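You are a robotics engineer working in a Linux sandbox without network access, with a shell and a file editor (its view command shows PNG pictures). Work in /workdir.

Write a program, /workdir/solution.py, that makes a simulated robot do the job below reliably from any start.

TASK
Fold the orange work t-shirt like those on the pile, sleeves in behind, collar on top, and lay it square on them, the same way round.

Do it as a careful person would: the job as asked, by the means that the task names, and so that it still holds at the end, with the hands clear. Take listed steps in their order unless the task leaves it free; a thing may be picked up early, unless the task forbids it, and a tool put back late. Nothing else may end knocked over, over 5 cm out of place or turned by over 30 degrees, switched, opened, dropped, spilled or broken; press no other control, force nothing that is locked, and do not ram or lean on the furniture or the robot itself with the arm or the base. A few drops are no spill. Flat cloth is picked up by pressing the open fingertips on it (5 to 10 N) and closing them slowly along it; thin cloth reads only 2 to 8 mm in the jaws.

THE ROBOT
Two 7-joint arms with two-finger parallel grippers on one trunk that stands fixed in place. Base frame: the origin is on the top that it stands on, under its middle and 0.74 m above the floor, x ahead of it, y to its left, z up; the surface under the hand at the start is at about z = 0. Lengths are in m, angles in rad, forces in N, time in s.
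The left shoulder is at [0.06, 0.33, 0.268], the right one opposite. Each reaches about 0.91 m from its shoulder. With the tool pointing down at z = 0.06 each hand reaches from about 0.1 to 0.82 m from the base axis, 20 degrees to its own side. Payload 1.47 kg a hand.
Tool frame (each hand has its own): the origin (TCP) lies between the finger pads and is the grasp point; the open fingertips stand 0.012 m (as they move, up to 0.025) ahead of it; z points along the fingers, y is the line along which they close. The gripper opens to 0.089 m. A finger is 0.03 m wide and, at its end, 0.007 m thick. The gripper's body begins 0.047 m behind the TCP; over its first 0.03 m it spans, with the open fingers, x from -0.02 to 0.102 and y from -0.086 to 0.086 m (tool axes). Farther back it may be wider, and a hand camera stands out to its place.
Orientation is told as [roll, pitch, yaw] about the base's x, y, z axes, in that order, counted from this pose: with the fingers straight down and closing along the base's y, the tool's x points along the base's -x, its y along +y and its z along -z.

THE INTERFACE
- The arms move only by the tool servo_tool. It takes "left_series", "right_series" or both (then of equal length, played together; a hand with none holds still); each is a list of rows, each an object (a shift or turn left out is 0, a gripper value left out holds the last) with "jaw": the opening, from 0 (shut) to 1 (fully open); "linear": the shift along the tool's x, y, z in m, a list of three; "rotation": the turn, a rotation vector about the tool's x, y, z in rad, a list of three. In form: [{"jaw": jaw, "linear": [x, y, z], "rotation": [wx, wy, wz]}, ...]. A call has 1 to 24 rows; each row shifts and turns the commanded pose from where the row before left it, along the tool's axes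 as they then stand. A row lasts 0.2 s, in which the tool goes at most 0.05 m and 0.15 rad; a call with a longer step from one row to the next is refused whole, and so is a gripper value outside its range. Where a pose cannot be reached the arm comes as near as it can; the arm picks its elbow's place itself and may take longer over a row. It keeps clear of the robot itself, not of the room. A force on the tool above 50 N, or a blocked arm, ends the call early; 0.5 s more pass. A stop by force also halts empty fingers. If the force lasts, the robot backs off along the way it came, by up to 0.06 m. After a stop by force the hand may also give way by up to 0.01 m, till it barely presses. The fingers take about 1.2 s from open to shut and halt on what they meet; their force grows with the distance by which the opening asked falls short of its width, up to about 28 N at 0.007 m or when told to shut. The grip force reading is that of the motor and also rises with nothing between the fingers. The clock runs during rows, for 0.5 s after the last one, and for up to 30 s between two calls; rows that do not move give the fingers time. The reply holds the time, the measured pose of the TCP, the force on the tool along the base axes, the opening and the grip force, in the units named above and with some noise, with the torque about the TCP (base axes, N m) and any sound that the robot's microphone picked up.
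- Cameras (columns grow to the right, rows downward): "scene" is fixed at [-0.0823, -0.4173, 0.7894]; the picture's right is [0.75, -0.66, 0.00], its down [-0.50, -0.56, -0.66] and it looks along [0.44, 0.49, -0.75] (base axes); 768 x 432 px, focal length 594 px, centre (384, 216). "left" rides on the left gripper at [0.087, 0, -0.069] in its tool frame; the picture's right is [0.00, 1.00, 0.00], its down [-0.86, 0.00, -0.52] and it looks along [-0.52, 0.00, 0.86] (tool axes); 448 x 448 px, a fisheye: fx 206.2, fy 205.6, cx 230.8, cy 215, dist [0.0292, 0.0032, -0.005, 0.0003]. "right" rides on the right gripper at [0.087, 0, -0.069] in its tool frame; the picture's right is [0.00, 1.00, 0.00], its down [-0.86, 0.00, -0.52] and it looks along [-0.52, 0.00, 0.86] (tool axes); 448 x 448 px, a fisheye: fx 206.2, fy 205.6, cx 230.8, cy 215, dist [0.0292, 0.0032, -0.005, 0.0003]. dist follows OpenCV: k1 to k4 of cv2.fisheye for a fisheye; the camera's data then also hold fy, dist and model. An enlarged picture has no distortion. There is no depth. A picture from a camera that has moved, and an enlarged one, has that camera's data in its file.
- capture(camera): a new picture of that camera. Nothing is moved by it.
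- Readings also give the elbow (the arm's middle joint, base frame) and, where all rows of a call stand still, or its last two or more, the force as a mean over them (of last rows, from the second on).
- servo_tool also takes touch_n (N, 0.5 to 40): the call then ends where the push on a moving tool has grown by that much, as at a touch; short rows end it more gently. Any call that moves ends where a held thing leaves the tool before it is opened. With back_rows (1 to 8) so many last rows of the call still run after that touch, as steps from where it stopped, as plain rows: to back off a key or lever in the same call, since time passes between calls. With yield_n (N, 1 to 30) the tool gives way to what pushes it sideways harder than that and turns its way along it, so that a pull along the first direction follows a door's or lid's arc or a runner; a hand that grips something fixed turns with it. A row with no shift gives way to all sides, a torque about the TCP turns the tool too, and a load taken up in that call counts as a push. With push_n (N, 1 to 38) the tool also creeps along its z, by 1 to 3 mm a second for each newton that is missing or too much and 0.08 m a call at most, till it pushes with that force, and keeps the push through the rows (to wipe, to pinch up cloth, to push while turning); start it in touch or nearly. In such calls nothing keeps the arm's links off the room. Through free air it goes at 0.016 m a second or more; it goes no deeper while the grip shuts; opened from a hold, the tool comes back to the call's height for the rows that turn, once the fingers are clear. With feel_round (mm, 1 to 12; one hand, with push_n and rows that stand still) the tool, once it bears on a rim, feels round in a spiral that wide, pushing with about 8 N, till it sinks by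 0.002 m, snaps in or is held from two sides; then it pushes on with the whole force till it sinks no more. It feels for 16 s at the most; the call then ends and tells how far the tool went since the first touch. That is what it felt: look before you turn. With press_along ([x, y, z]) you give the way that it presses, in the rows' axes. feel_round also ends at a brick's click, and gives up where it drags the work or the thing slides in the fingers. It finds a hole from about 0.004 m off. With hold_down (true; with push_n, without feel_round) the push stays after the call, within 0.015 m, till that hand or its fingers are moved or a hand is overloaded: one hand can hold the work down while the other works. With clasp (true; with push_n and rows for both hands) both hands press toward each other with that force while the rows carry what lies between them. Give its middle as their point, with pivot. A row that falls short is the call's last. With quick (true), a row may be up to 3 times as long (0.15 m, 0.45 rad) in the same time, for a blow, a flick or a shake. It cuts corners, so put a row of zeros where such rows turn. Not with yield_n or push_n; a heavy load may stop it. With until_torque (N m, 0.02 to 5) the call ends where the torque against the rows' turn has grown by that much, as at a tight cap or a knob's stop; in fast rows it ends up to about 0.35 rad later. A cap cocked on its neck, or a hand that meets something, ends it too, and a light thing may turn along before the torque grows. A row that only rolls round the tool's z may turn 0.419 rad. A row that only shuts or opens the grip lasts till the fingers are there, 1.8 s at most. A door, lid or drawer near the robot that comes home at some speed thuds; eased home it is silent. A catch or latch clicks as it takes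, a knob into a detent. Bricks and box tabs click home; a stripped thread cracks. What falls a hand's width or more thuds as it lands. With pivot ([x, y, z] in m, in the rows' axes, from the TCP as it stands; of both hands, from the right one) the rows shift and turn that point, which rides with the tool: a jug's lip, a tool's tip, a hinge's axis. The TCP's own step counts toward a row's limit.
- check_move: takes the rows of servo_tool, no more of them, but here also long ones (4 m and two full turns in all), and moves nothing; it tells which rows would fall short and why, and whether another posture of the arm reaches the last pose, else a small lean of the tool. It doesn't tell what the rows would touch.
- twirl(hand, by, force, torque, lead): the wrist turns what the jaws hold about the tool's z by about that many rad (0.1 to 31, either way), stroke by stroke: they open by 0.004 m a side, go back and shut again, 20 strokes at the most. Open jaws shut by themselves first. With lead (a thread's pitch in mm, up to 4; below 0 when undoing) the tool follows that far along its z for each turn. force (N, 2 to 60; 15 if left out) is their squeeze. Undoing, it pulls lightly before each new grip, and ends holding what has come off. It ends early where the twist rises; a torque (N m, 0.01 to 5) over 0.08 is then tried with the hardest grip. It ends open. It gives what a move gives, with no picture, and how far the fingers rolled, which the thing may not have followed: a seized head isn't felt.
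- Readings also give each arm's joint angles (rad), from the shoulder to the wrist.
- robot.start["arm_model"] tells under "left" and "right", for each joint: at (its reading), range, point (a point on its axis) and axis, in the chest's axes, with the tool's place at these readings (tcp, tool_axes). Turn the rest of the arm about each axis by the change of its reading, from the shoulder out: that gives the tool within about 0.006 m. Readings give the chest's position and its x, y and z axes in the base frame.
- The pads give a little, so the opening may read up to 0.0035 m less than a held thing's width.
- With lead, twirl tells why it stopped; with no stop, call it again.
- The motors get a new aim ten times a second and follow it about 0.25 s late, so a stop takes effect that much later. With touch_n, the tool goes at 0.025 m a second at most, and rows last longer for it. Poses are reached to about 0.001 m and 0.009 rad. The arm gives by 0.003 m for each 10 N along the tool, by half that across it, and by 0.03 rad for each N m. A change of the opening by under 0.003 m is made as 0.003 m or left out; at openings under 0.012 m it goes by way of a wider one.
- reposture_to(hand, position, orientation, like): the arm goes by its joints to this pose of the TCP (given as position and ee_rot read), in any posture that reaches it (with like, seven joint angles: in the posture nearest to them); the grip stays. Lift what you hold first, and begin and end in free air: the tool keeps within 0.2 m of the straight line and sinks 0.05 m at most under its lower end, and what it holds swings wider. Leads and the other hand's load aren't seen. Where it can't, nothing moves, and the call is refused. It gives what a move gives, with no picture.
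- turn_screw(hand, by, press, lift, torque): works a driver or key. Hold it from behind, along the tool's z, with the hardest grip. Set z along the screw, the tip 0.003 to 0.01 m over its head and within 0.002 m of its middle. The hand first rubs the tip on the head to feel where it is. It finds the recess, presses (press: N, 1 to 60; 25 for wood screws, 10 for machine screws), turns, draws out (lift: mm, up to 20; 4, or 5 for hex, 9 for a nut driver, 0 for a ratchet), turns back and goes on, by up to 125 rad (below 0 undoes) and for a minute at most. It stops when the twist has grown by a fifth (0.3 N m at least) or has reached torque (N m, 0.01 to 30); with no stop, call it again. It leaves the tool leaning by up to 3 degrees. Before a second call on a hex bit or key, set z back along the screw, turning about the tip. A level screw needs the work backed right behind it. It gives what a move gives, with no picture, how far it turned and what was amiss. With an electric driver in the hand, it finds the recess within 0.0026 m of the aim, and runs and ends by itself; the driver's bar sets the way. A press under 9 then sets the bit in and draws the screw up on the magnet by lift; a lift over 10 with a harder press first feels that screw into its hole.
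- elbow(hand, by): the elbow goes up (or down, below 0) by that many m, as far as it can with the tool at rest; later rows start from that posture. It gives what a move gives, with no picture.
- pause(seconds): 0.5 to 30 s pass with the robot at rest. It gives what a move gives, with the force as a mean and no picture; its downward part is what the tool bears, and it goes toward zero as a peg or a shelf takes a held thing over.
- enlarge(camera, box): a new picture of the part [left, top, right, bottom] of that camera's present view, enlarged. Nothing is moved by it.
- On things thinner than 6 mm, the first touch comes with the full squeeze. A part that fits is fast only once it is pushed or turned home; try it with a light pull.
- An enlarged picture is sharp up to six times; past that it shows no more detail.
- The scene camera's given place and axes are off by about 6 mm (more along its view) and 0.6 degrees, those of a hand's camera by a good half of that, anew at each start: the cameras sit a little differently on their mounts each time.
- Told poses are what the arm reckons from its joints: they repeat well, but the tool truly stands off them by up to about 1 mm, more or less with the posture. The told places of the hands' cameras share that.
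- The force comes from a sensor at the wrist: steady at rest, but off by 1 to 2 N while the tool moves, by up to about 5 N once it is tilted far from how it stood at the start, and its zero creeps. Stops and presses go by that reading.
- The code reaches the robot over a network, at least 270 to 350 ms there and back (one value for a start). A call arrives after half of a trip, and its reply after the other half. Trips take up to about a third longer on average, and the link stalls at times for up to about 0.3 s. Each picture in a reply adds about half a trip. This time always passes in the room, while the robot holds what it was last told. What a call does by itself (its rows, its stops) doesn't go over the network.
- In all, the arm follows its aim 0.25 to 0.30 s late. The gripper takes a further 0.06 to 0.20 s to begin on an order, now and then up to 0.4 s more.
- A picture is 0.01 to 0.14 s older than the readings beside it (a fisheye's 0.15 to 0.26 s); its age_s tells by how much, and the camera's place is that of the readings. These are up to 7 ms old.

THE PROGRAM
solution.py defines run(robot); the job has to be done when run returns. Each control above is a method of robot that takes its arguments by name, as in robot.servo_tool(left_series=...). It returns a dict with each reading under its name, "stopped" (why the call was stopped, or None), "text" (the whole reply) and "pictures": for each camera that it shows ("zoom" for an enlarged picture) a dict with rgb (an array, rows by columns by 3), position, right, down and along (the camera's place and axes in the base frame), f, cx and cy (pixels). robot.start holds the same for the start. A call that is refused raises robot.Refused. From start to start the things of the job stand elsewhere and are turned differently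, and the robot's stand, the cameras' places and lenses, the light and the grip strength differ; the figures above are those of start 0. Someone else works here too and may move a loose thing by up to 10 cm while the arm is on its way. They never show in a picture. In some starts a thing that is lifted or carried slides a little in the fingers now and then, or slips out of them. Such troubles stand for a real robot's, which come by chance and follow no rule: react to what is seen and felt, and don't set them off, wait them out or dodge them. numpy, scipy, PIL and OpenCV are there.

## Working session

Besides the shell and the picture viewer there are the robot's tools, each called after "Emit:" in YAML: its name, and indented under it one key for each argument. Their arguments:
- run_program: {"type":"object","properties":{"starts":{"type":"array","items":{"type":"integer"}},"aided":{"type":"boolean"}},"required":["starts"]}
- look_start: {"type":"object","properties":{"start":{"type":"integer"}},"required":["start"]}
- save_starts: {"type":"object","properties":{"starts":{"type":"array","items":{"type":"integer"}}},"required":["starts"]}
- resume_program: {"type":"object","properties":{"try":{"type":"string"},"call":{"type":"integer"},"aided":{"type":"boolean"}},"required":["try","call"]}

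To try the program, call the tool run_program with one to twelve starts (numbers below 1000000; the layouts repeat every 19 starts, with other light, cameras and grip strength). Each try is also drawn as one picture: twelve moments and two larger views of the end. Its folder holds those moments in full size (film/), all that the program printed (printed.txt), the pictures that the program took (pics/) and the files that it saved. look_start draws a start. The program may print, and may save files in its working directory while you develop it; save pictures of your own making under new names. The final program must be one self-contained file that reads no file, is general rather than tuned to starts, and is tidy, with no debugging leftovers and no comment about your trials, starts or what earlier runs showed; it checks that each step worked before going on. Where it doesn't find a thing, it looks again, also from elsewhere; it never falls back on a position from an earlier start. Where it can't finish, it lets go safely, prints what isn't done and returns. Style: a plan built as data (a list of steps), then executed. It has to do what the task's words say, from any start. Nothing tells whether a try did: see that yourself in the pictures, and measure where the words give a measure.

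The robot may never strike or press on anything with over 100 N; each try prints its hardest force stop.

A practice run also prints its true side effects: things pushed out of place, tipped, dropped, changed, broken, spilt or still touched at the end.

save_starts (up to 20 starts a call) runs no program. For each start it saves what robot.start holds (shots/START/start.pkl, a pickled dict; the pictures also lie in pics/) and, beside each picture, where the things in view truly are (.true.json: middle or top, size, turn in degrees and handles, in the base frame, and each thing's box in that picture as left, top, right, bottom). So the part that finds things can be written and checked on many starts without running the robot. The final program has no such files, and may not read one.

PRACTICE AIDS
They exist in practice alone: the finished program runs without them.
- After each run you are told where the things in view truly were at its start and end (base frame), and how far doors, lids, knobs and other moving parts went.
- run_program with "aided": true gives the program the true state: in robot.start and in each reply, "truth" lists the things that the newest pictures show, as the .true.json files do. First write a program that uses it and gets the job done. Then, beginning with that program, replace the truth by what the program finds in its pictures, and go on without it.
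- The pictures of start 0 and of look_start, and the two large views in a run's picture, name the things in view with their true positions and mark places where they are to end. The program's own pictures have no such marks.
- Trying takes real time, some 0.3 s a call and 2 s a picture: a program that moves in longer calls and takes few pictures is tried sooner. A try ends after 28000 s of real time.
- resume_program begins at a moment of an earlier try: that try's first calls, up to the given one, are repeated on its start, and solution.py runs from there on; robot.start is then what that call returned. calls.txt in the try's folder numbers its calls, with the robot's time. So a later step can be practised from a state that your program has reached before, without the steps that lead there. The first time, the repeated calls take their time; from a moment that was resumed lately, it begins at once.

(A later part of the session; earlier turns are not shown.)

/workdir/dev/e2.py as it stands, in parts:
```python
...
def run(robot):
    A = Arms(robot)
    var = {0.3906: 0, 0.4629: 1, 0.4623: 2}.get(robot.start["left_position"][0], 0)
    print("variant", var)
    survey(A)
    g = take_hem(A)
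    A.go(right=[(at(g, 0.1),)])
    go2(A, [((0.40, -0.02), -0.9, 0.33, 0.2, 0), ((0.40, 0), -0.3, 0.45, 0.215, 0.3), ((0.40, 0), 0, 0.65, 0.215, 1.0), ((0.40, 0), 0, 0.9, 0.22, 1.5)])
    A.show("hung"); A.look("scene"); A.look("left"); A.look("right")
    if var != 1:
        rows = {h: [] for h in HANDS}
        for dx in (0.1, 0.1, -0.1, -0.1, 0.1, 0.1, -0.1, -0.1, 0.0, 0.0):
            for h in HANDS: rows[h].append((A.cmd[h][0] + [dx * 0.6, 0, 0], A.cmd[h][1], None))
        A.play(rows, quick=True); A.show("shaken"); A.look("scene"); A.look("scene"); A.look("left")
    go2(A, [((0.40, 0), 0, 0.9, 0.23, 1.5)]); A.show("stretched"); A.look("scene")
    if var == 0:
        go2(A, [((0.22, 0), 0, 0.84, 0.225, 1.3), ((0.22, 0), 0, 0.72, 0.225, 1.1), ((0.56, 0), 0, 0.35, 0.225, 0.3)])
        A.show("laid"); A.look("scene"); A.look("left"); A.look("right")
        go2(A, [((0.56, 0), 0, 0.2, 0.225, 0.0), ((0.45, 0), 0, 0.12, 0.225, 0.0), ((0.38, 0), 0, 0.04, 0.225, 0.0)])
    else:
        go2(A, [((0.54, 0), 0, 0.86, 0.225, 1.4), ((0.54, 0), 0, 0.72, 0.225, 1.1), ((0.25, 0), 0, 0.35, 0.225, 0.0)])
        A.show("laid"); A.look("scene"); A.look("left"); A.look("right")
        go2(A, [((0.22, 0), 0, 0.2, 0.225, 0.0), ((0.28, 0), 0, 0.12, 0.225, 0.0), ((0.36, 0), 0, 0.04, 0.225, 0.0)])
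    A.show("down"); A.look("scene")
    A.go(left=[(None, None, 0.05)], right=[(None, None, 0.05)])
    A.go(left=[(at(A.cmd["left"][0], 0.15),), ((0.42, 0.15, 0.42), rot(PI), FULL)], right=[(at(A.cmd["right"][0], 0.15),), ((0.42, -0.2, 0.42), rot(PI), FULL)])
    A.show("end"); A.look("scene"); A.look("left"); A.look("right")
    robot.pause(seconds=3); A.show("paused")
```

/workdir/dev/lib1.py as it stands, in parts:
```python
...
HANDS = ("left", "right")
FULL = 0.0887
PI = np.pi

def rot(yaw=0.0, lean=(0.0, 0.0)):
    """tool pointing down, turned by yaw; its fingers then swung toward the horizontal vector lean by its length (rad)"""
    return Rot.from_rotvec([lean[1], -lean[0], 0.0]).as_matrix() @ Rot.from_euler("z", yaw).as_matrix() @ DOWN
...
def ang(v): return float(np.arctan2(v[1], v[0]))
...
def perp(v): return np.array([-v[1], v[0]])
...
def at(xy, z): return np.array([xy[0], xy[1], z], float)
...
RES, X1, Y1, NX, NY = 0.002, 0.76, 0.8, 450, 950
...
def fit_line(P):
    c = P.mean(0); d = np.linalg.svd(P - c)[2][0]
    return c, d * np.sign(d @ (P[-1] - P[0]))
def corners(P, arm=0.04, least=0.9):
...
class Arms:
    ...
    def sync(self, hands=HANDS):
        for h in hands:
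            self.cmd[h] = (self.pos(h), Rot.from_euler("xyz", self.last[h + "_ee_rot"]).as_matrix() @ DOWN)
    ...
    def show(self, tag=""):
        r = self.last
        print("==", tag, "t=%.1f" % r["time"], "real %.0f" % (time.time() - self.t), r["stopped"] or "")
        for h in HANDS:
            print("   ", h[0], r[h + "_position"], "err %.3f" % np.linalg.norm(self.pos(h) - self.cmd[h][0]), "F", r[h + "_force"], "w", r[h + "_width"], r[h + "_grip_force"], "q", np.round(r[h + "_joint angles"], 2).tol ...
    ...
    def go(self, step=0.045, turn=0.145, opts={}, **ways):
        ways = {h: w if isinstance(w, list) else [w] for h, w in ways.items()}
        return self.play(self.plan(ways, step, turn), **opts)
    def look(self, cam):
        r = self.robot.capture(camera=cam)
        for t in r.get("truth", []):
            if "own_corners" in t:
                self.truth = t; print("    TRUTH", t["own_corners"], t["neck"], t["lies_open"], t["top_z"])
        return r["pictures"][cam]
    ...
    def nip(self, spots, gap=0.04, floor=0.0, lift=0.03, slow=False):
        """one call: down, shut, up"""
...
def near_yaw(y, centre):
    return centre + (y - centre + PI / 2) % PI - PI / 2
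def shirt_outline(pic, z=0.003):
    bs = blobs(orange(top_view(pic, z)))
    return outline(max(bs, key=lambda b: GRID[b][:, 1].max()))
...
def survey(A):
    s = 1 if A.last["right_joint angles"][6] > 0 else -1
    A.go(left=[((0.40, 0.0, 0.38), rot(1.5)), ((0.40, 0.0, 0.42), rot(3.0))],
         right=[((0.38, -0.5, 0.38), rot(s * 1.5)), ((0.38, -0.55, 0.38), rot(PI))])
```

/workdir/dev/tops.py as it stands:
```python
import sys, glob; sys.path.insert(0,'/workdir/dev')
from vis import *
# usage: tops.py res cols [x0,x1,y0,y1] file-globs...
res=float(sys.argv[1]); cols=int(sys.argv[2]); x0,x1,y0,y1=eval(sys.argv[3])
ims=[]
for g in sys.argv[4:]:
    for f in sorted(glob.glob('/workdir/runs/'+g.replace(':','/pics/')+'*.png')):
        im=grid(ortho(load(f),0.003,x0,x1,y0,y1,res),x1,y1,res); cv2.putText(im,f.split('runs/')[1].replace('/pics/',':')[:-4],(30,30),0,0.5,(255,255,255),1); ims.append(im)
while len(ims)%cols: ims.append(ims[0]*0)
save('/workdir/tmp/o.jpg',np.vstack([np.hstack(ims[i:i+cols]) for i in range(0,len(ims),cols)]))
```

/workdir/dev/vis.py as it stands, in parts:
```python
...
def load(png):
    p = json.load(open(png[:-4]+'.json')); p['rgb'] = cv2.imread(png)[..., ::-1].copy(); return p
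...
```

View /workdir/tmp/o.jpg

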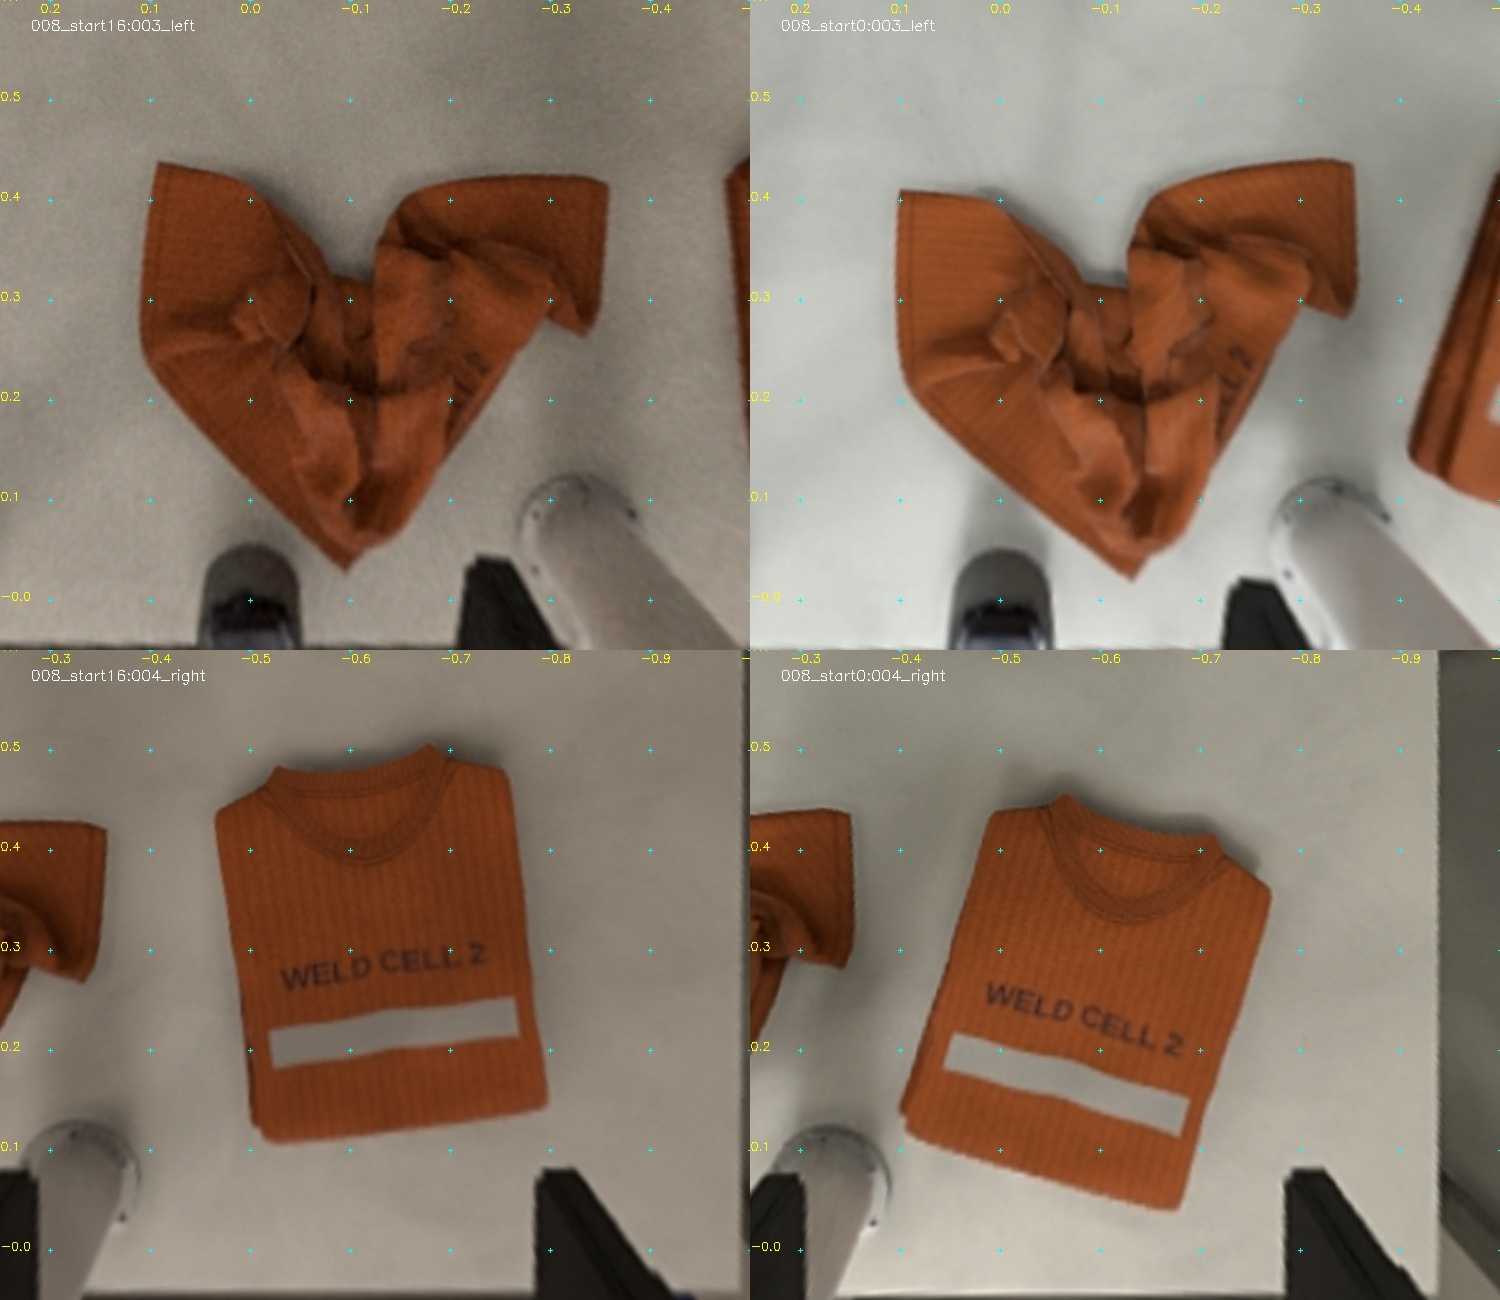

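```bash
cd /workdir; python3 dev/tops.py 0.0013 2 "[0,0.7,-0.45,0.45]" 007_start16:042 007_start11:037 007_start16:033 007_start11:028
```

```text
(no output)
```

View /workdir/tmp/o.jpg

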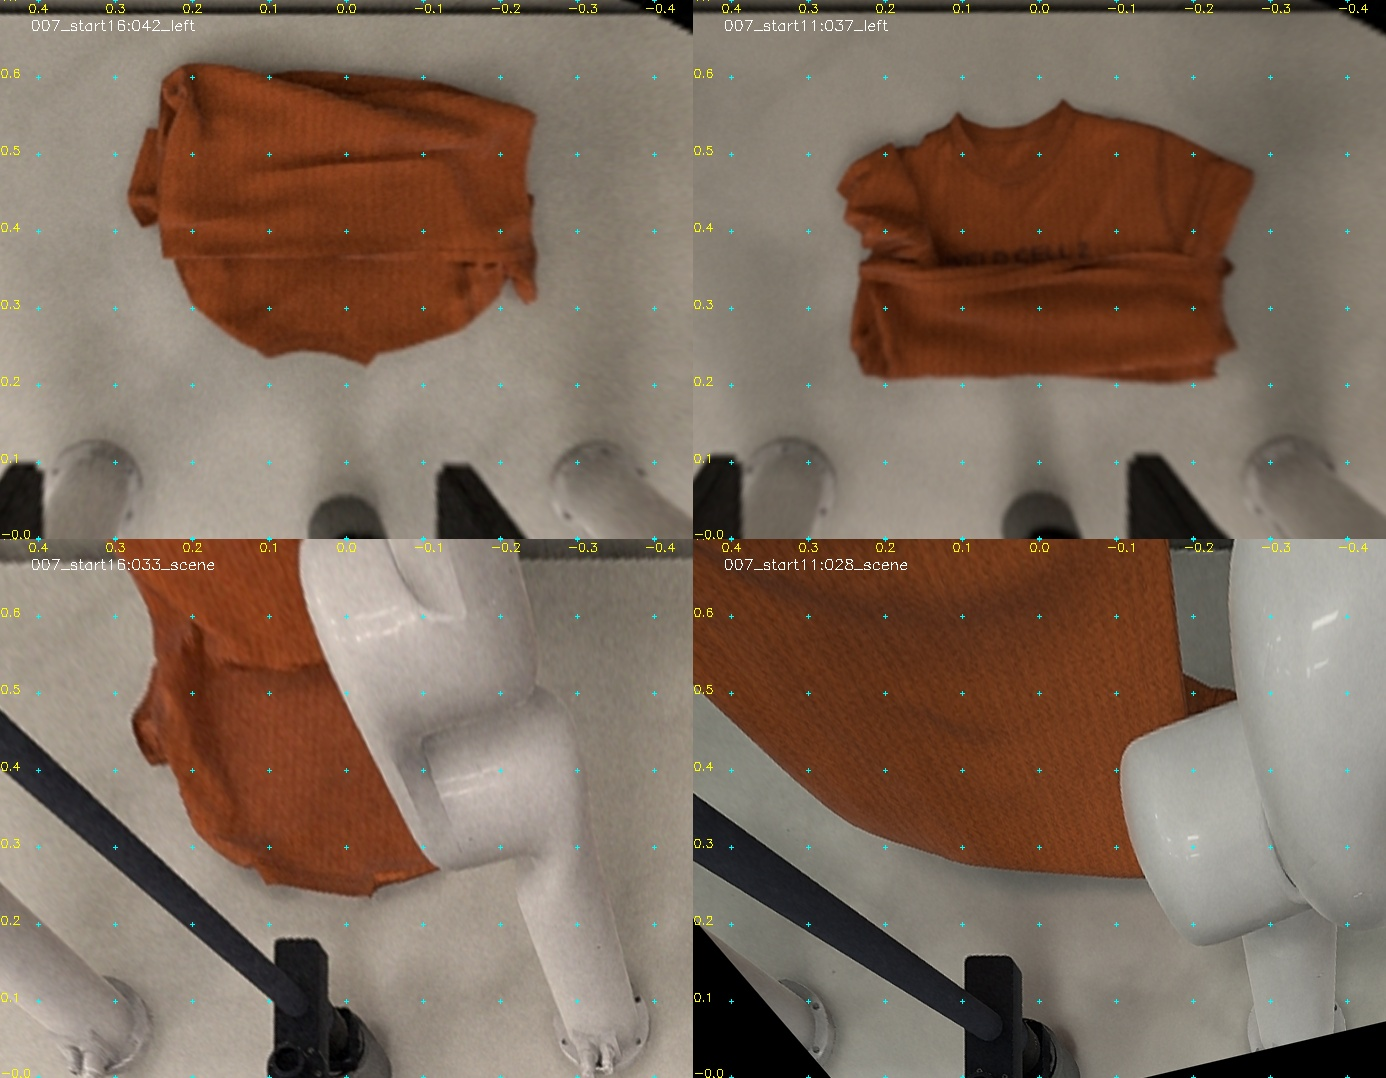

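```bash
cd /workdir; for r in runs/00[2-5]*; do echo $r $(ls $r/pics | grep png | tr '\n' ' '); done; cat dev/pp.py; cat dev/mont.py
```

```text
runs/002_start1 000_left.png 000_right.png 000_scene.png
runs/003_start0 000_left.png 000_right.png 000_scene.png 002_left.png 003_right.png 004_scene.png 006_right.png 007_zoom.png 008_zoom.png
runs/004_start16 000_left.png 000_right.png 000_scene.png 004_left.png 008_left.png 010_left.png 013_right.png 014_scene.png 016_right.png 017_scene.png
runs/005_start12 000_left.png 000_right.png 000_scene.png 003_left.png 004_right.png 005_zoom.png 006_zoom.png
runs/005_start17 000_left.png 000_right.png 000_scene.png 003_left.png 004_right.png 005_zoom.png 006_zoom.png
runs/005_start3 000_left.png 000_right.png 000_scene.png 003_left.png 004_right.png 005_zoom.png 006_zoom.png
runs/005_start7 000_left.png 000_right.png 000_scene.png 003_left.png 004_right.png 005_zoom.png 006_zoom.png
import sys, glob
from PIL import Image, ImageDraw, ImageOps
# usage: pp.py height width run:prefix ...
H=int(sys.argv[1]); WW=int(sys.argv[2]); x=y=0; items=[]
for g in sys.argv[3:]:
  for f in sorted(glob.glob('/workdir/runs/'+g.replace(':','/pics/')+'*.png')):
    im = Image.open(f).convert('RGB'); im = im.resize((im.width * H // im.height, H), Image.LANCZOS)
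    im = im.point(lambda v: min(255, int(255*(v/235)**0.85)))
    if x + im.width > WW: x = 0; y += H
    ImageDraw.Draw(im).text((4, 4), f.split('runs/')[1].replace('/pics/',':')[:-4], fill=(255, 255, 0))
    items.append((im, x, y)); x += im.width
W = Image.new('RGB', (max(x+im.width for im,x,y in items), y + H))
for im, x, y in items: W.paste(im, (x, y))
W.save('/workdir/tmp/o.jpg', quality=88)
import sys, glob, os
from PIL import Image, ImageDraw
# usage: mont.py run [first call] [last call] [height] [width]
d = sorted(glob.glob("/workdir/runs/" + sys.argv[1]))[0]
a = int(sys.argv[2]) if len(sys.argv) > 2 else 1
b = int(sys.argv[3]) if len(sys.argv) > 3 else 9999
H = int(sys.argv[4]) if len(sys.argv) > 4 else 400
WW = int(sys.argv[5]) if len(sys.argv) > 5 else 1600
fs = [f for f in sorted(glob.glob(d + '/pics/*.png')) if a <= int(os.path.basename(f)[:3]) <= b]
x = y = 0; items = []
for f in fs:
    im = Image.open(f).convert('RGB'); im = im.resize((im.width * H // im.height, H), Image.LANCZOS)
    if x + im.width > WW: x = 0; y += H
    ImageDraw.Draw(im).text((4, 4), os.path.basename(f)[:-4], fill=(255, 255, 0))
    items.append((im, x, y)); x += im.width
W = Image.new('RGB', (WW, y + H))
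for im, x, y in items: W.paste(im, (x, y))
W.save('/workdir/tmp/o.jpg', quality=88)
```

```bash
cd /workdir; python3 dev/pp.py 700 1500 003_start0:007 003_start0:008 005_start3:005 005_start17:005
```

```text
(no output)
```

View /workdir/tmp/o.jpg

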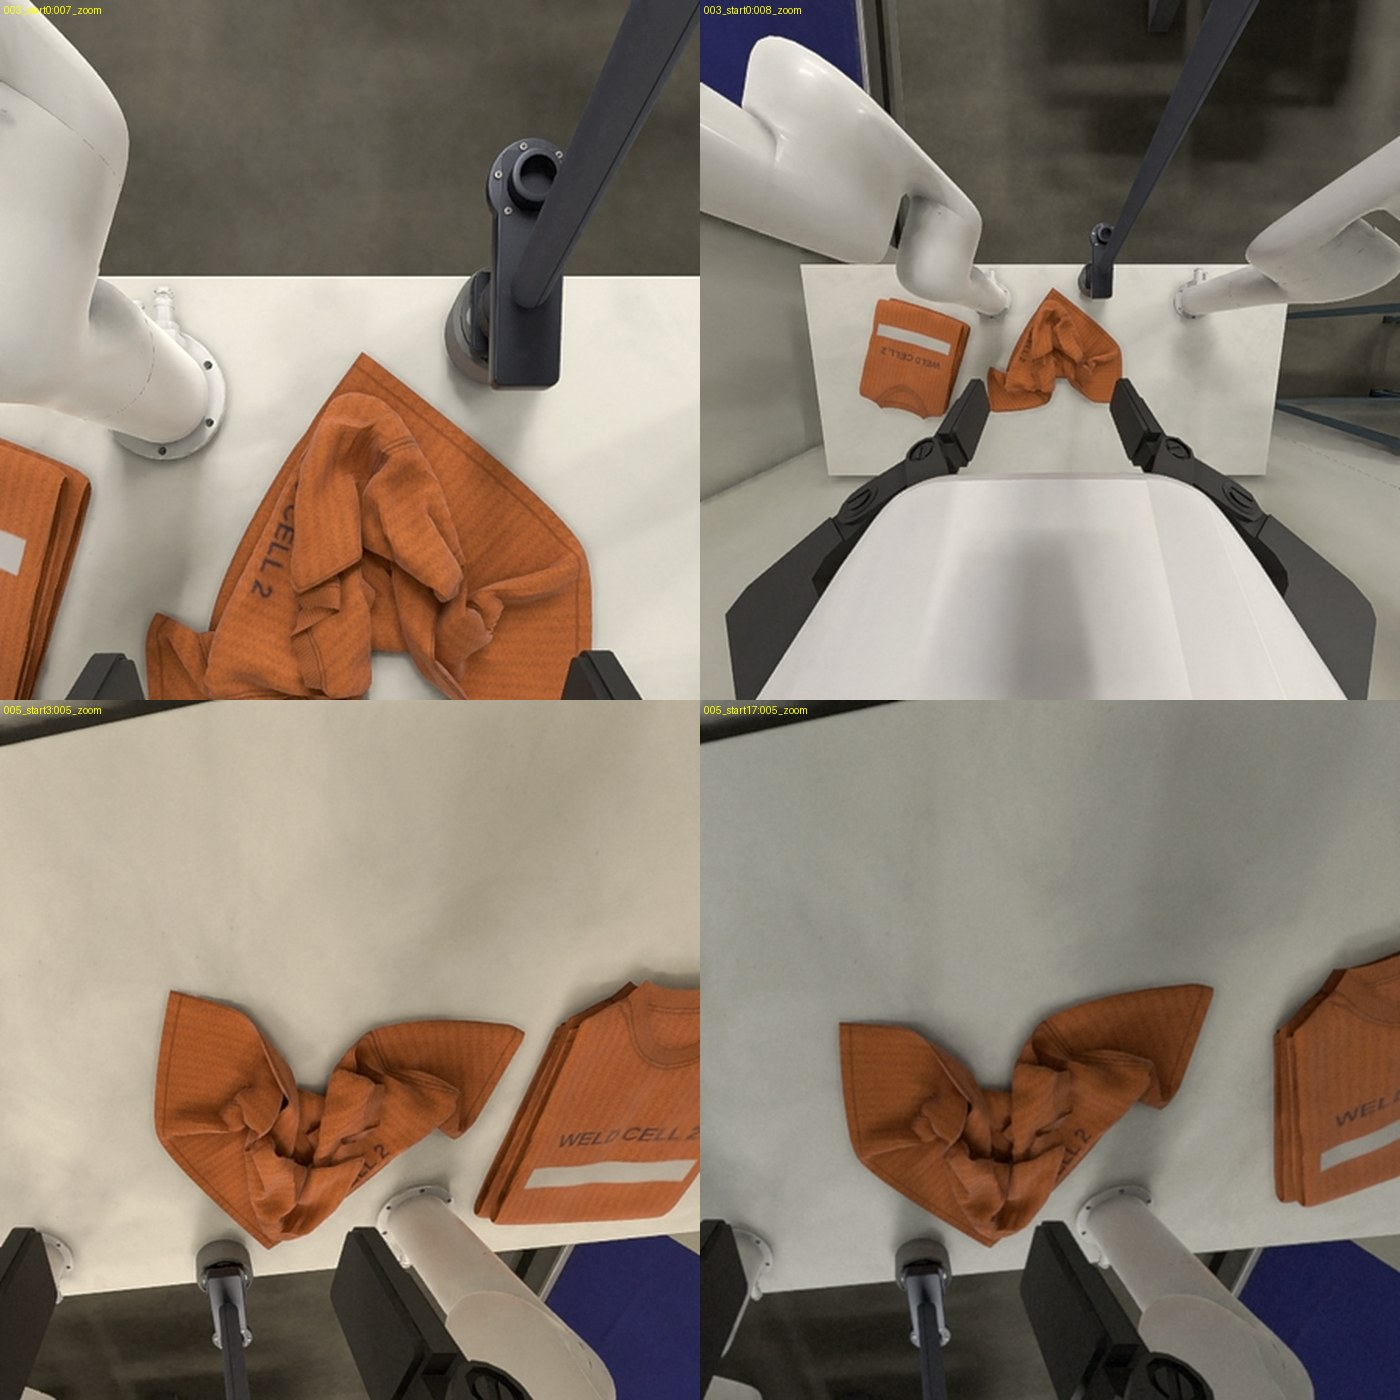

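```bash
cd /workdir; python3 - <<'E'
import pickle,glob,cv2,numpy as np
ims=[]
for d in sorted(glob.glob('shots/*'),key=lambda s:int(s.split('/')[1])):
    s=pickle.load(open(d+'/start.pkl','rb')); n=d.split('/')[1]
    print(n,s['left_position'][0],end='; ')
    im=cv2.resize(s['pictures']['scene']['rgb'],(300,169),interpolation=cv2.INTER_AREA)[...,::-1].copy(); cv2.putText(im,n,(5,20),0,0.7,(0,0,255),2); ims.append(im)
cv2.imwrite('tmp/o.jpg',np.vstack([np.hstack(ims[i:i+5]) for i in range(0,30,5)]))
E
cat dev/kin.py
```

```text
0 0.4596; 1 0.3844; 2 0.5029; 3 0.3868; 4 0.3883; 5 0.4617; 6 0.3883; 7 0.3876; 8 0.4618; 9 0.4623; 10 0.3886; 11 0.4629; 12 0.3852; 13 0.4622; 14 0.4554; 15 0.3898; 16 0.3906; 17 0.4624; 18 0.462; 35 0.4574; 54 0.4628; 73 0.4628; 92 0.4628; 111 0.4621; 130 0.3898; 149 0.3885; 168 0.4612; 187 0.3911; 206 0.4577; 225 0.4627; import numpy as np, pickle
from scipy.spatial.transform import Rotation as Rot
from scipy.optimize import least_squares
DOWN = np.diag([-1.0, 1.0, -1.0])
def rot(roll=0.0, pitch=0.0, yaw=0.0):
    return Rot.from_euler("xyz", [roll, pitch, yaw]).as_matrix() @ DOWN
S = pickle.load(open('/workdir/shots/1/start.pkl','rb'))
def rod(a, t):
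    K = np.array([[0,-a[2],a[1]],[a[2],0,-a[0]],[-a[1],a[0],0]])
    return np.eye(3) + np.sin(t)*K + (1-np.cos(t))*K@K
class Arm:
    def __init__(s, h, start=S):
        m = start['arm_model'][h]; c = np.array(start['chest position'])
        s.at = np.array(m['at']); s.rng = np.array(m['range']); s.pt = np.array(m['point'])+c; s.ax = np.array(m['axis']); s.ax/=np.linalg.norm(s.ax,axis=1)[:,None]
        s.tcp = np.array(m['tcp'])+c; s.R = Rot.from_matrix(np.array(m['tool_axes'])).as_matrix()
    def fk(s, q):
        R, t = np.eye(3), np.zeros(3); pts=[]; axs=[]
        for i in range(7):
            pts.append(R@s.pt[i]+t); axs.append(R@s.ax[i])
            Q = rod(s.ax[i], q[i]-s.at[i]); t = t + R@(s.pt[i]-Q@s.pt[i]); R = R@Q
        return R@s.tcp+t, R@s.R, np.array(pts), np.array(axs)
    def ik(s, p, R, q0, it=100):
        q = np.array(q0, float)
        for _ in range(it):
            P, Q, pts, axs = s.fk(q)
            e = np.r_[p-P, 0.3*Rot.from_matrix(R@Q.T).as_rotvec()]
            if np.linalg.norm(e) < 3e-4: break
            J = np.vstack([np.cross(axs, P-pts).T, 0.3*axs.T])
            dq = J.T@np.linalg.solve(J@J.T+4e-4*np.eye(6), e)
            dq *= min(1, 0.3/np.abs(dq).max())
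            q = np.clip(q+dq, s.rng[:,0], s.rng[:,1])
        return q, np.linalg.norm(e)
if __name__ == '__main__':
    np.set_printoptions(precision=3, suppress=True, linewidth=200)
    for h in ('left','right'):
        a = Arm(h); print(h, a.fk(np.zeros(7))); print(a.fk(a.at)[:2], S['arm_model'][h]['tool_axes'])
```

View /workdir/tmp/o.jpg

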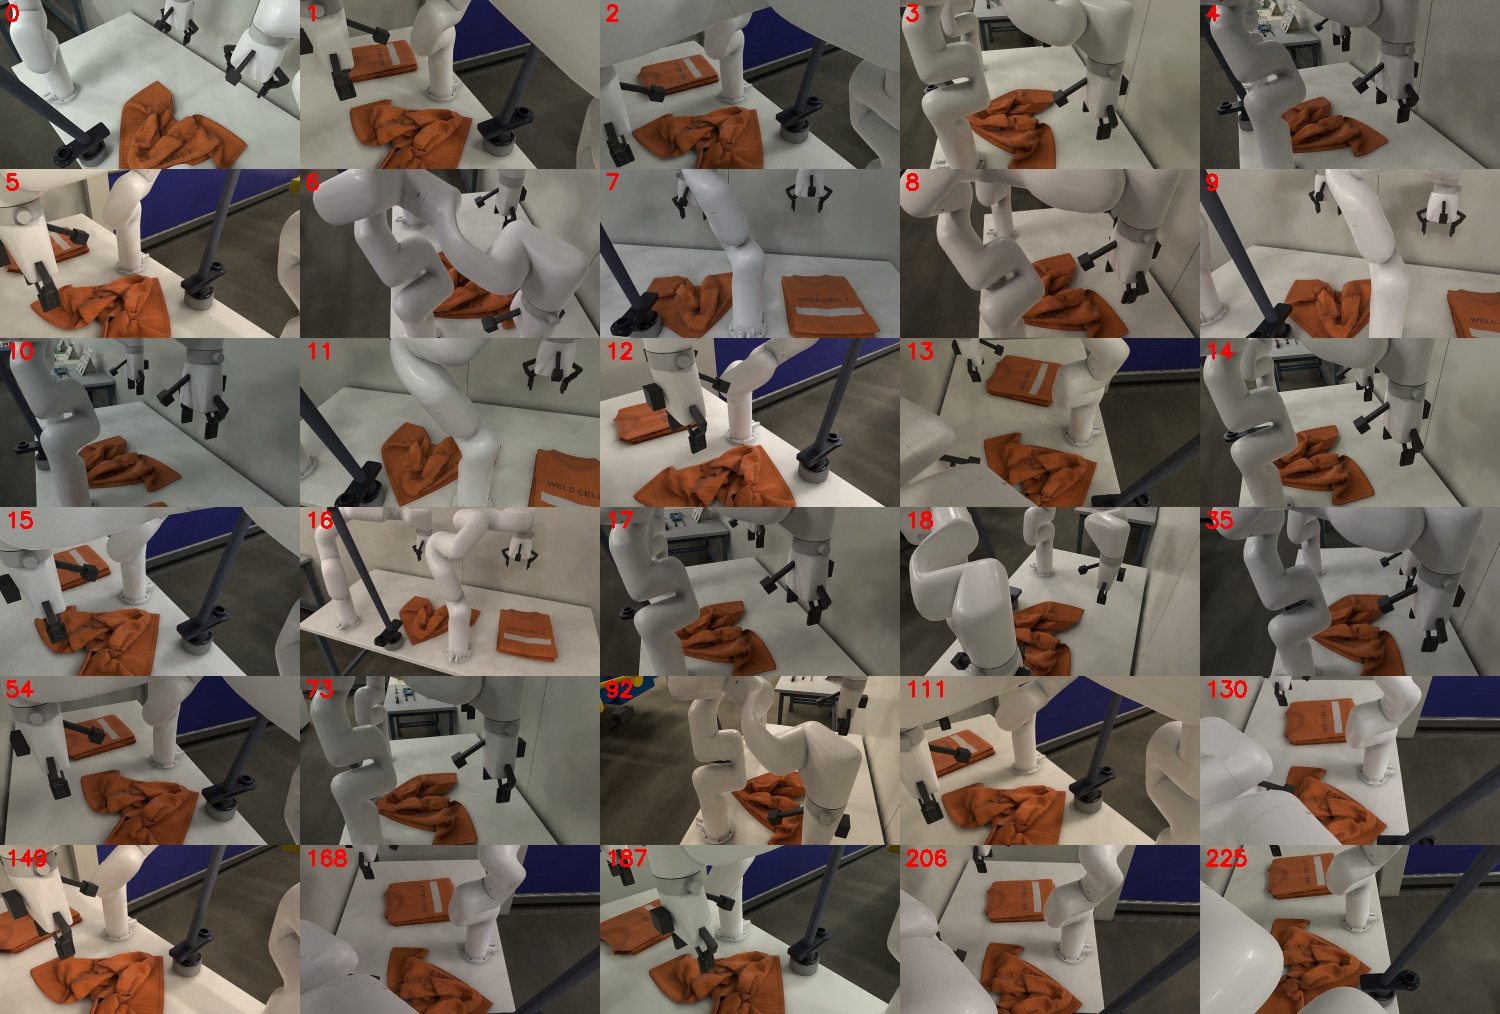

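```bash
cd /workdir; cut -c1-150 runs/008_start16/printed.txt | head -60; grep -A2 stretch runs/008_start0/printed.txt | cut -c1-100
```

```text
variant 0
    TRUTH [[0.438, 0.095, 0.002], [0.021, -0.096, 0.002], [0.423, -0.334, 0.002], [0.263, -0.047, 0.07]] [0.282, -0.175, 0.04] 0.35 0.075
    TRUTH [[0.438, 0.095, 0.002], [0.021, -0.096, 0.002], [0.423, -0.334, 0.002], [0.263, -0.047, 0.07]] [0.282, -0.175, 0.04] 0.35 0.075
{'i': np.int64(509), 'p': array([ 0.42284036, -0.35531237]), 'back': array([-0.99833881,  0.05761622]), 'fwd': array([0.10726921, 0.99423001]), 'angle
== nipped t=13.7 real 87 
    l [0.3001, 0.0799, 0.3602] err 0.000 F [0.1, -0.2, 0.0] w 0.0888 0.0 q [0.77, -0.44, 0.02, 2.08, 0.01, 1.5, 0.25]
    r [0.3995, -0.3383, 0.0536] err 0.001 F [-0.1, 0.1, 0.1] w 0.004 28.1 q [-0.35, -0.08, 0.34, 2.71, 0.06, 0.5, -0.01]
== pulled t=16.8 real 129 
    l [0.3, 0.0799, 0.3602] err 0.000 F [0.1, -0.2, 0.1] w 0.0888 0.1 q [0.77, -0.44, 0.02, 2.08, 0.01, 1.5, 0.25]
    r [0.5292, -0.2493, 0.4199] err 0.001 F [-0.1, 0.0, -1.2] w 0.004 28.1 q [-0.26, 0.05, 0.45, 1.43, -0.03, 1.66, 1.02]
    TRUTH [[0.382, 0.142, 0.002], [0.24, -0.294, 0.002], [0.538, -0.259, 0.395], [0.358, -0.075, 0.06]] [0.464, -0.11, 0.08] 0.27 0.409
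    TRUTH [[0.382, 0.142, 0.002], [0.24, -0.294, 0.002], [0.539, -0.26, 0.395], [0.359, -0.075, 0.06]] [0.463, -0.109, 0.08] 0.28 0.408
{'i': np.int64(411), 'p': array([ 0.24200128, -0.288     ]), 'back': array([-3.19958834e-05,  9.99999999e-01]), 'fwd': array([ 1.00000000e+00, -5.3378
== over B t=21.3 real 178 
    l [0.2564, -0.2726, 0.0894] err 0.001 F [-0.2, 0.0, -0.1] w 0.0404 0.1 q [1.06, 0.72, 0.26, 1.45, -0.2, 1.0, 1.37]
    r [0.5295, -0.2502, 0.4197] err 0.001 F [-0.4, 0.2, -0.7] w 0.004 27.8 q [-0.26, 0.05, 0.45, 1.43, -0.03, 1.66, 1.03]
    TRUTH [[0.382, 0.142, 0.002], [0.24, -0.294, 0.002], [0.539, -0.26, 0.395], [0.359, -0.075, 0.06]] [0.464, -0.109, 0.08] 0.27 0.408
{'i': np.int64(324), 'p': array([ 0.24244453, -0.29199995]), 'back': array([-0.01070567,  0.99994269]), 'fwd': array([ 1.00000000e+00, -1.32946783e-06
== nipped t=25.7 real 226 
    l [0.2569, -0.2766, 0.0531] err 0.001 F [0.1, 0.2, -0.4] w 0.0044 27.8 q [1.08, 0.78, 0.24, 1.44, -0.21, 0.94, 1.37]
    r [0.5295, -0.2501, 0.4197] err 0.001 F [-0.3, 0.0, -0.8] w 0.004 29.0 q [-0.26, 0.05, 0.45, 1.43, -0.03, 1.66, 1.03]
== hung t=31.2 real 290 
    l [0.3601, 0.3289, 0.7197] err 0.001 F [0.3, -0.9, -1.0] w 0.004 27.4 q [0.7, -0.71, -0.15, 1.5, -0.52, 1.52, -1.23]
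    r [0.3596, -0.18, 0.7998] err 0.000 F [0.0, -0.3, -1.3] w 0.0036 28.1 q [-0.5, -0.48, 0.5, 1.0, 0.16, 1.55, 1.74]
    TRUTH [[0.352, 0.367, 0.247], [0.38, 0.348, 0.702], [0.381, -0.193, 0.786], [0.359, -0.125, 0.102]] [0.442, -0.208, 0.428] 0.1 0.795
== stretch t=32.9 real 304 
    l [0.3598, 0.3294, 0.7192] err 0.001 F [0.1, -1.0, -0.3] w 0.004 27.7 q [0.7, -0.72, -0.16, 1.5, -0.52, 1.51, -1.23]
    r [0.3598, -0.1998, 0.7997] err 0.000 F [-0.2, 0.3, -1.1] w 0.0036 27.7 q [-0.46, -0.5, 0.44, 1.04, 0.18, 1.54, 1.69]
    TRUTH [[0.363, 0.351, 0.246], [0.38, 0.348, 0.702], [0.382, -0.213, 0.786], [0.386, -0.133, 0.103]] [0.428, -0.238, 0.428] 0.09 0.795
== stretch t=34.5 real 333 
    l [0.3598, 0.3293, 0.7193] err 0.001 F [0.1, -1.6, -0.2] w 0.004 28.0 q [0.7, -0.72, -0.16, 1.5, -0.52, 1.51, -1.23]
    r [0.3586, -0.2192, 0.8001] err 0.002 F [-0.1, 0.8, -1.3] w 0.0036 28.1 q [-0.44, -0.51, 0.37, 1.08, 0.19, 1.53, 1.65]
    TRUTH [[0.365, 0.331, 0.247], [0.38, 0.348, 0.702], [0.381, -0.232, 0.786], [0.413, -0.11, 0.111]] [0.402, -0.249, 0.425] 0.09 0.795
    TRUTH [[0.363, 0.332, 0.248], [0.38, 0.348, 0.702], [0.381, -0.232, 0.786], [0.415, -0.121, 0.111]] [0.415, -0.248, 0.426] 0.09 0.795
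    TRUTH [[0.364, 0.332, 0.248], [0.38, 0.348, 0.702], [0.381, -0.232, 0.786], [0.401, -0.116, 0.111]] [0.418, -0.244, 0.426] 0.09 0.795
== laid t=41.7 real 456 
    l [0.5595, 0.3891, 0.1586] err 0.002 F [-0.1, -0.5, -0.3] w 0.0036 27.5 q [0.89, 0.37, -1.09, 2.01, 0.4, 1.0, -1.97]
    r [0.5597, -0.1298, 0.2395] err 0.001 F [0.0, -0.4, -0.3] w 0.0036 28.3 q [-0.5, 0.38, 1.03, 1.72, -0.35, 1.23, 2.19]
    TRUTH [[0.322, 0.399, 0.002], [0.559, 0.407, 0.133], [0.56, -0.143, 0.215], [0.113, -0.075, 0.002]] [0.424, -0.181, 0.006] 0.56 0.228
    TRUTH [[0.322, 0.399, 0.002], [0.559, 0.407, 0.133], [0.56, -0.143, 0.215], [0.113, -0.075, 0.002]] [0.424, -0.181, 0.006] 0.56 0.229
    TRUTH [[0.322, 0.399, 0.002], [0.559, 0.407, 0.133], [0.559, -0.143, 0.215], [0.113, -0.075, 0.002]] [0.424, -0.181, 0.006] 0.56 0.229
== down t=46.5 real 510 
    l [0.4895, 0.3891, 0.0347] err 0.001 F [0.6, -0.9, 1.1] w 0.0036 28.2 q [0.85, 0.43, -0.96, 2.35, 0.62, 0.63, -2.15]
    r [0.3994, -0.1303, 0.0356] err 0.001 F [0.4, -0.2, 1.6] w 0.0036 27.8 q [-0.53, 0.27, 1.01, 2.51, -0.48, 0.53, 2.45]
    TRUTH [[0.322, 0.399, 0.002], [0.489, 0.407, 0.009], [0.399, -0.143, 0.011], [0.113, -0.075, 0.002]] [0.422, -0.181, 0.005] 0.53 0.05
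    TRUTH [[0.322, 0.399, 0.002], [0.489, 0.407, 0.009], [0.399, -0.143, 0.011], [0.113, -0.075, 0.002]] [0.422, -0.181, 0.005] 0.53 0.05
    TRUTH [[0.322, 0.399, 0.002], [0.489, 0.407, 0.009], [0.399, -0.143, 0.011], [0.113, -0.075, 0.002]] [0.422, -0.181, 0.005] 0.53 0.05
== end t=52.9 real 565 
    l [0.4199, 0.2993, 0.4187] err 0.001 F [0.0, -0.4, -0.2] w 0.0888 0.0 q [1.72, 0.8, -2.29, 1.78, 0.6, 1.89, -0.54]
    r [0.4196, -0.0808, 0.4198] err 0.001 F [-0.1, -0.1, 0.0] w 0.0888 0.2 q [-0.3, -0.14, 0.81, 1.59, 0.11, 1.65, 0.52]
    TRUTH [[0.322, 0.399, 0.002], [0.478, 0.402, 0.008], [0.403, -0.144, 0.019], [0.113, -0.075, 0.002]] [0.423, -0.18, 0.005] 0.54 0.045
    TRUTH [[0.322, 0.399, 0.002], [0.478, 0.402, 0.008], [0.403, -0.144, 0.019], [0.113, -0.075, 0.002]] [0.423, -0.18, 0.005] 0.54 0.045
    TRUTH [[0.322, 0.399, 0.002], [0.478, 0.402, 0.008], [0.403, -0.144, 0.019], [0.113, -0.075, 0.002]] [0.423, -0.18, 0.005] 0.54 0.045
== stretch t=47.8 real 487 
    l [0.359, 0.3301, 0.719] err 0.001 F [0.4, -0.8, -0.7] w 0.0027 28.0 q [0.75, -0.73, -0.16, 1.51
    r [0.3597, -0.2006, 0.8002] err 0.001 F [-0.1, 0.8, -0.9] w 0.0037 28.1 q [0.23, -0.38, 0.28, 1.
--
== stretch t=49.5 real 500 
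    l [0.359, 0.3299, 0.719] err 0.001 F [0.0, -1.4, -0.7] w 0.0027 27.7 q [0.75, -0.73, -0.16, 1.51
    r [0.3594, -0.2198, 0.7998] err 0.001 F [0.1, 1.1, -1.1] w 0.0037 28.7 q [0.24, -0.41, 0.22, 1.0
```

```bash
cd /workdir; python3 - <<'E'
import re
s=open('dev/lib1.py').read()
s=s.replace("def rot(yaw","LOG = open('log.txt', 'w')\nsay = print\ndef print(*a): say(*a, file=LOG); LOG.flush()\ndef rot(yaw",1)
s+='''
SHOULDER = {"left": np.array([0.06, 0.33, 0.268]), "right": np.array([0.06, -0.33, 0.268])}
def stance(h, p, yaw):
    d = np.asarray(p, float) - SHOULDER[h]; r = np.hypot(d[0], d[1])
    a = np.arange(-0.6, 1.6, 0.01)
    out, up = r - 0.27 * np.sin(a) - 0.076 * np.cos(a), d[2] + 0.27 * np.cos(a) - 0.076 * np.sin(a)
    cost = 50 * np.maximum(np.hypot(out, up) - 0.615, 0) + 50 * np.maximum(0.16 - out, 0) * (up < 0.35) + 0.3 * np.abs(a)
    return rot(yaw, a[np.argmin(cost)] * d[:2] / r)
def W(h, p, yaw, jaw=None): return (np.array(p, float), stance(h, p, yaw), jaw)
def go2(A, left=(), right=(), **kw):
    return A.go(**{h: [W(h, *w) for w in ws] for h, ws in (("left", left), ("right", right)) if len(ws)}, **kw)
def edge_spot(P, i, d, inset):
    j = i + int(round(d / RES))
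    c, t = fit_line(P[(j + np.arange(-8, 9)) % len(P)])
    return c + inset * perp(t), t
def corner_on(P, p): return min(corners(P), key=lambda c: np.linalg.norm(c["p"] - np.asarray(p)[:2]))
def wrap(a, centre): return centre + (a - centre + PI) % (2 * PI) - PI
'''
open('dev/lib2.py','w').write(s)
E
cat > dev/keys.py <<'E'
import pickle,sys
d={}
for v,n in enumerate(sys.argv[1:]):
    s=pickle.load(open('/workdir/shots/%s/start.pkl'%n,'rb')); d[tuple(s['left_position'][:2]+s['right_position'][:2])]=v
assert len(d)==len(sys.argv)-1
print('KEYS =',d)
print('def variant(robot):\n    k = np.array(list(robot.start["left_position"][:2]) + list(robot.start["right_position"][:2]))\n    return KEYS[min(KEYS, key=lambda q: np.abs(k - q).sum())]')
E
cat > dev/e4.py <<'E'
def finish(A, y=(0.3, -0.08)):
    A.go(**{h: [(None, None, 0.04), (A.cmd[h][0] + [0, 0, 0.12],), ((0.42, yy, 0.42), rot(PI), FULL)] for h, yy in zip(HANDS, y)})
    A.show("end"); A.look("scene"); A.look("left"); A.look("right")
def run(robot):
    A = Arms(robot); var = variant(robot); say("variant", var)
    survey(A)
    PL = shirt_outline(A.look("left"))
    a = corner_on(PL, A.truth["own_corners"][0]); s = corner_on(PL, A.truth["own_corners"][2])
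    d = {3: 0.02, 4: 0.02, 5: 0.02, 7: 0.02, 8: 0.215, 9: 0.10}.get(var, 0.18)
    g, t = edge_spot(PL, s["i"], d, 0.018)
    ys = near_yaw(ang(t) + PI / 2, PI + 0.3)
    if var == 5:
        ga, ta = edge_spot(PL, a["i"], 0.025, 0.018); ya = near_yaw(ang(ta) + PI / 2, PI)
        go2(A, left=[(at(ga, 0.12), ya, 0.04), (at(ga, 0.045), ya)], right=[(at(g, 0.12), ys, 0.04), (at(g, 0.045), ys)])
        A.nip({"left": ga, "right": g})
        go2(A, step=0.03, left=[((0.50, 0.3, 0.08), ya + 0.3), ((0.55, 0.5, 0.04), ya + 0.5)], right=[((0.52, -0.27, 0.08), ys - 0.2), ((0.56, -0.25, 0.04), ys - 0.4)])
        A.show("stretched"); return finish(A)
    if var == 10:
        c = np.array(A.truth["own_corners"][3][:2]) + [-0.02, -0.02]
        go2(A, left=[(at(c, 0.15), PI, 0.0), (at(c, 0.07), PI)], right=[((0.45, -0.35, 0.3), PI)])
        go2(A, left=[(at(c, 0.025), PI)], opts=dict(touch_n=5)); A.sync(["left"]); A.show("pinned")
        g, t = edge_spot(PL, s["i"], 0.02, 0.018); ys = near_yaw(ang(t) + PI / 2, PI + 0.3)
        go2(A, right=[(at(g, 0.12), ys, 0.04), (at(g, 0.045), ys)]); A.nip({"right": g})
        go2(A, step=0.02, right=[(at(g + [0.14, -0.04], 0.05), ys + 0.5)]); A.show("pulled")
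        return finish(A, (0.1, -0.3))
    go2(A, right=[(at(g, 0.12), ys, 0.04), (at(g, 0.045), ys)], left=[((0.3, 0.12, 0.36), 2.6)])
    A.nip({"right": g})
    if var == 4:
        go2(A, step=0.03, right=[((0.58, -0.33, 0.05), ys + 0.6)]); return finish(A, (0.1, -0.3))
    if var == 6:
        go2(A, step=0.04, right=[((0.32, -0.1, 0.2), ys), ((0.3, 0.05, 0.42), ys), ((0.5, -0.3, 0.04), ys + 0.3)]); return finish(A, (0.1, -0.3))
    if var == 7:
        go2(A, step=0.04, right=[((0.36, -0.15, 0.25), ys), ((0.32, 0.08, 0.5), ys), ((0.55, -0.35, 0.04), ys + 0.3)]); return finish(A, (0.1, -0.3))
    zp = 0.42 - 0.8 * d
    go2(A, step=0.04, right=[((0.5, -0.25 + 0.3 * d, 0.15), ys - 0.4), ((0.55, -0.22, zp), 2.3)]); A.show("pulled")
    P = shirt_outline(A.look("left")); A.look("scene")
    b = corner_on(P, A.truth["own_corners"][1])
    db = 0.02 if var in (3, 11) else 0.097
    g, t = edge_spot(P, b["i"], -db, 0.016); yaw = near_yaw(ang(t) + PI / 2, 2.7); print(b, g, yaw)
    go2(A, left=[(at(g + [0.02, 0.02], 0.2), yaw, 0.04), (at(g, 0.09), yaw)]); A.show("over B")
    P = shirt_outline(A.look("left")); b = corner_on(P, b["p"])
    g2, t = edge_spot(P, b["i"], -db, 0.016); print(g, g2)
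    A.nip({"left": g2 if np.linalg.norm(g2 - g) < 0.025 else g})
    H = PI / 2
    up = 0.36 - 0.85 * d - (0.24 - db)          # how much farther out the right hand holds
    zl = 0.58 + 0.097 - db
    span = 0.55 + 0.2 * d
    yl = 0.42; yr = yl - span
    go2(A, left=[((0.3, 0.18, 0.22), 2.0), ((0.36, yl - 0.08, 0.42), H), ((0.36, yl - 0.03, zl + 0.03), H)],
        right=[((0.45, -0.18, zp + 0.05), 1.9), ((0.36, yr, 0.45 + up), H), ((0.36, yr, zl + 0.03 + up), H)])
    A.show("hung"); A.look("scene")
    go2(A, left=[((0.36, yl, zl + 0.03), H)]); A.show("stretch"); A.look("scene"); A.look("left"); A.look("right")
    def both(*pts, **kw):
        go2(A, left=[((p[0], yl, p[1]), H) for p in pts], right=[((p[-2], yr, p[-1]), H) for p in pts], **kw)
    if var in (0, 8):
        k = 0.31 if var == 0 else 0.29
        both((0.33, k + 0.23, 0.33, k + 0.23 + up), (0.56, k, 0.56, k + up), step=0.03); A.show("mid"); A.look("scene"); A.look("left"); A.look("right")
        both((0.56 - k + 0.03, 0.03, 0.56 - k + 0.03 - up, 0.03), step=0.03)
    elif var == 2:
        both((0.22, 0.55, 0.17, 0.62), (0.24, 0.41, 0.22, 0.47), (0.60, 0.03, 0.61, 0.03), step=0.03)
    else:
        both((0.58, zl, 0.58, zl + up), (0.60, zl - 0.16, 0.58, zl - 0.16 + up), step=0.04)
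        both((0.25, 0.03, 0.16 if up < 0.09 else 0.14, 0.03), step=0.03)
    A.show("down"); A.look("scene")
    finish(A)
E
(cat dev/lib2.py; python3 dev/keys.py 16 0 11 10 4 17 14 3 5 8 12 13; cat dev/e4.py) > solution.py; python3 -c "
import os; os.chdir('/workdir/tmp'); import sys; sys.path.insert(0,'/workdir'); import solution as s, numpy as np
from scipy.spatial.transform import Rotation as Rot
for h,p in [('left',(0.36,0.42,0.61)),('right',(0.36,-0.16,0.67)),('right',(0.58,-0.16,0.67)),('left',(0.22,0.42,0.55)),('left',(0.25,0.42,0.03)),('right',(0.16,-0.16,0.03)),('left',(0.25,-0.25,0.03)),('right',(0.17,-0.16,0.62))]:
    print(h,p,s.stance(h,p,1.57)[:,2].round(2))
"
```

```text
left (0.36, 0.42, 0.61) [ 0.22  0.07 -0.97]
right (0.36, -0.16, 0.67) [ 0.44  0.25 -0.86]
right (0.58, -0.16, 0.67) [ 0.68  0.22 -0.7 ]
left (0.22, 0.42, 0.55) [ 0.  0. -1.]
left (0.25, 0.42, 0.03) [-0.09 -0.04 -1.  ]
right (0.16, -0.16, 0.03) [-0.08 -0.13 -0.99]
left (0.25, -0.25, 0.03) [ 0. -0. -1.]
right (0.17, -0.16, 0.62) [ 0.08  0.13 -0.99]
```

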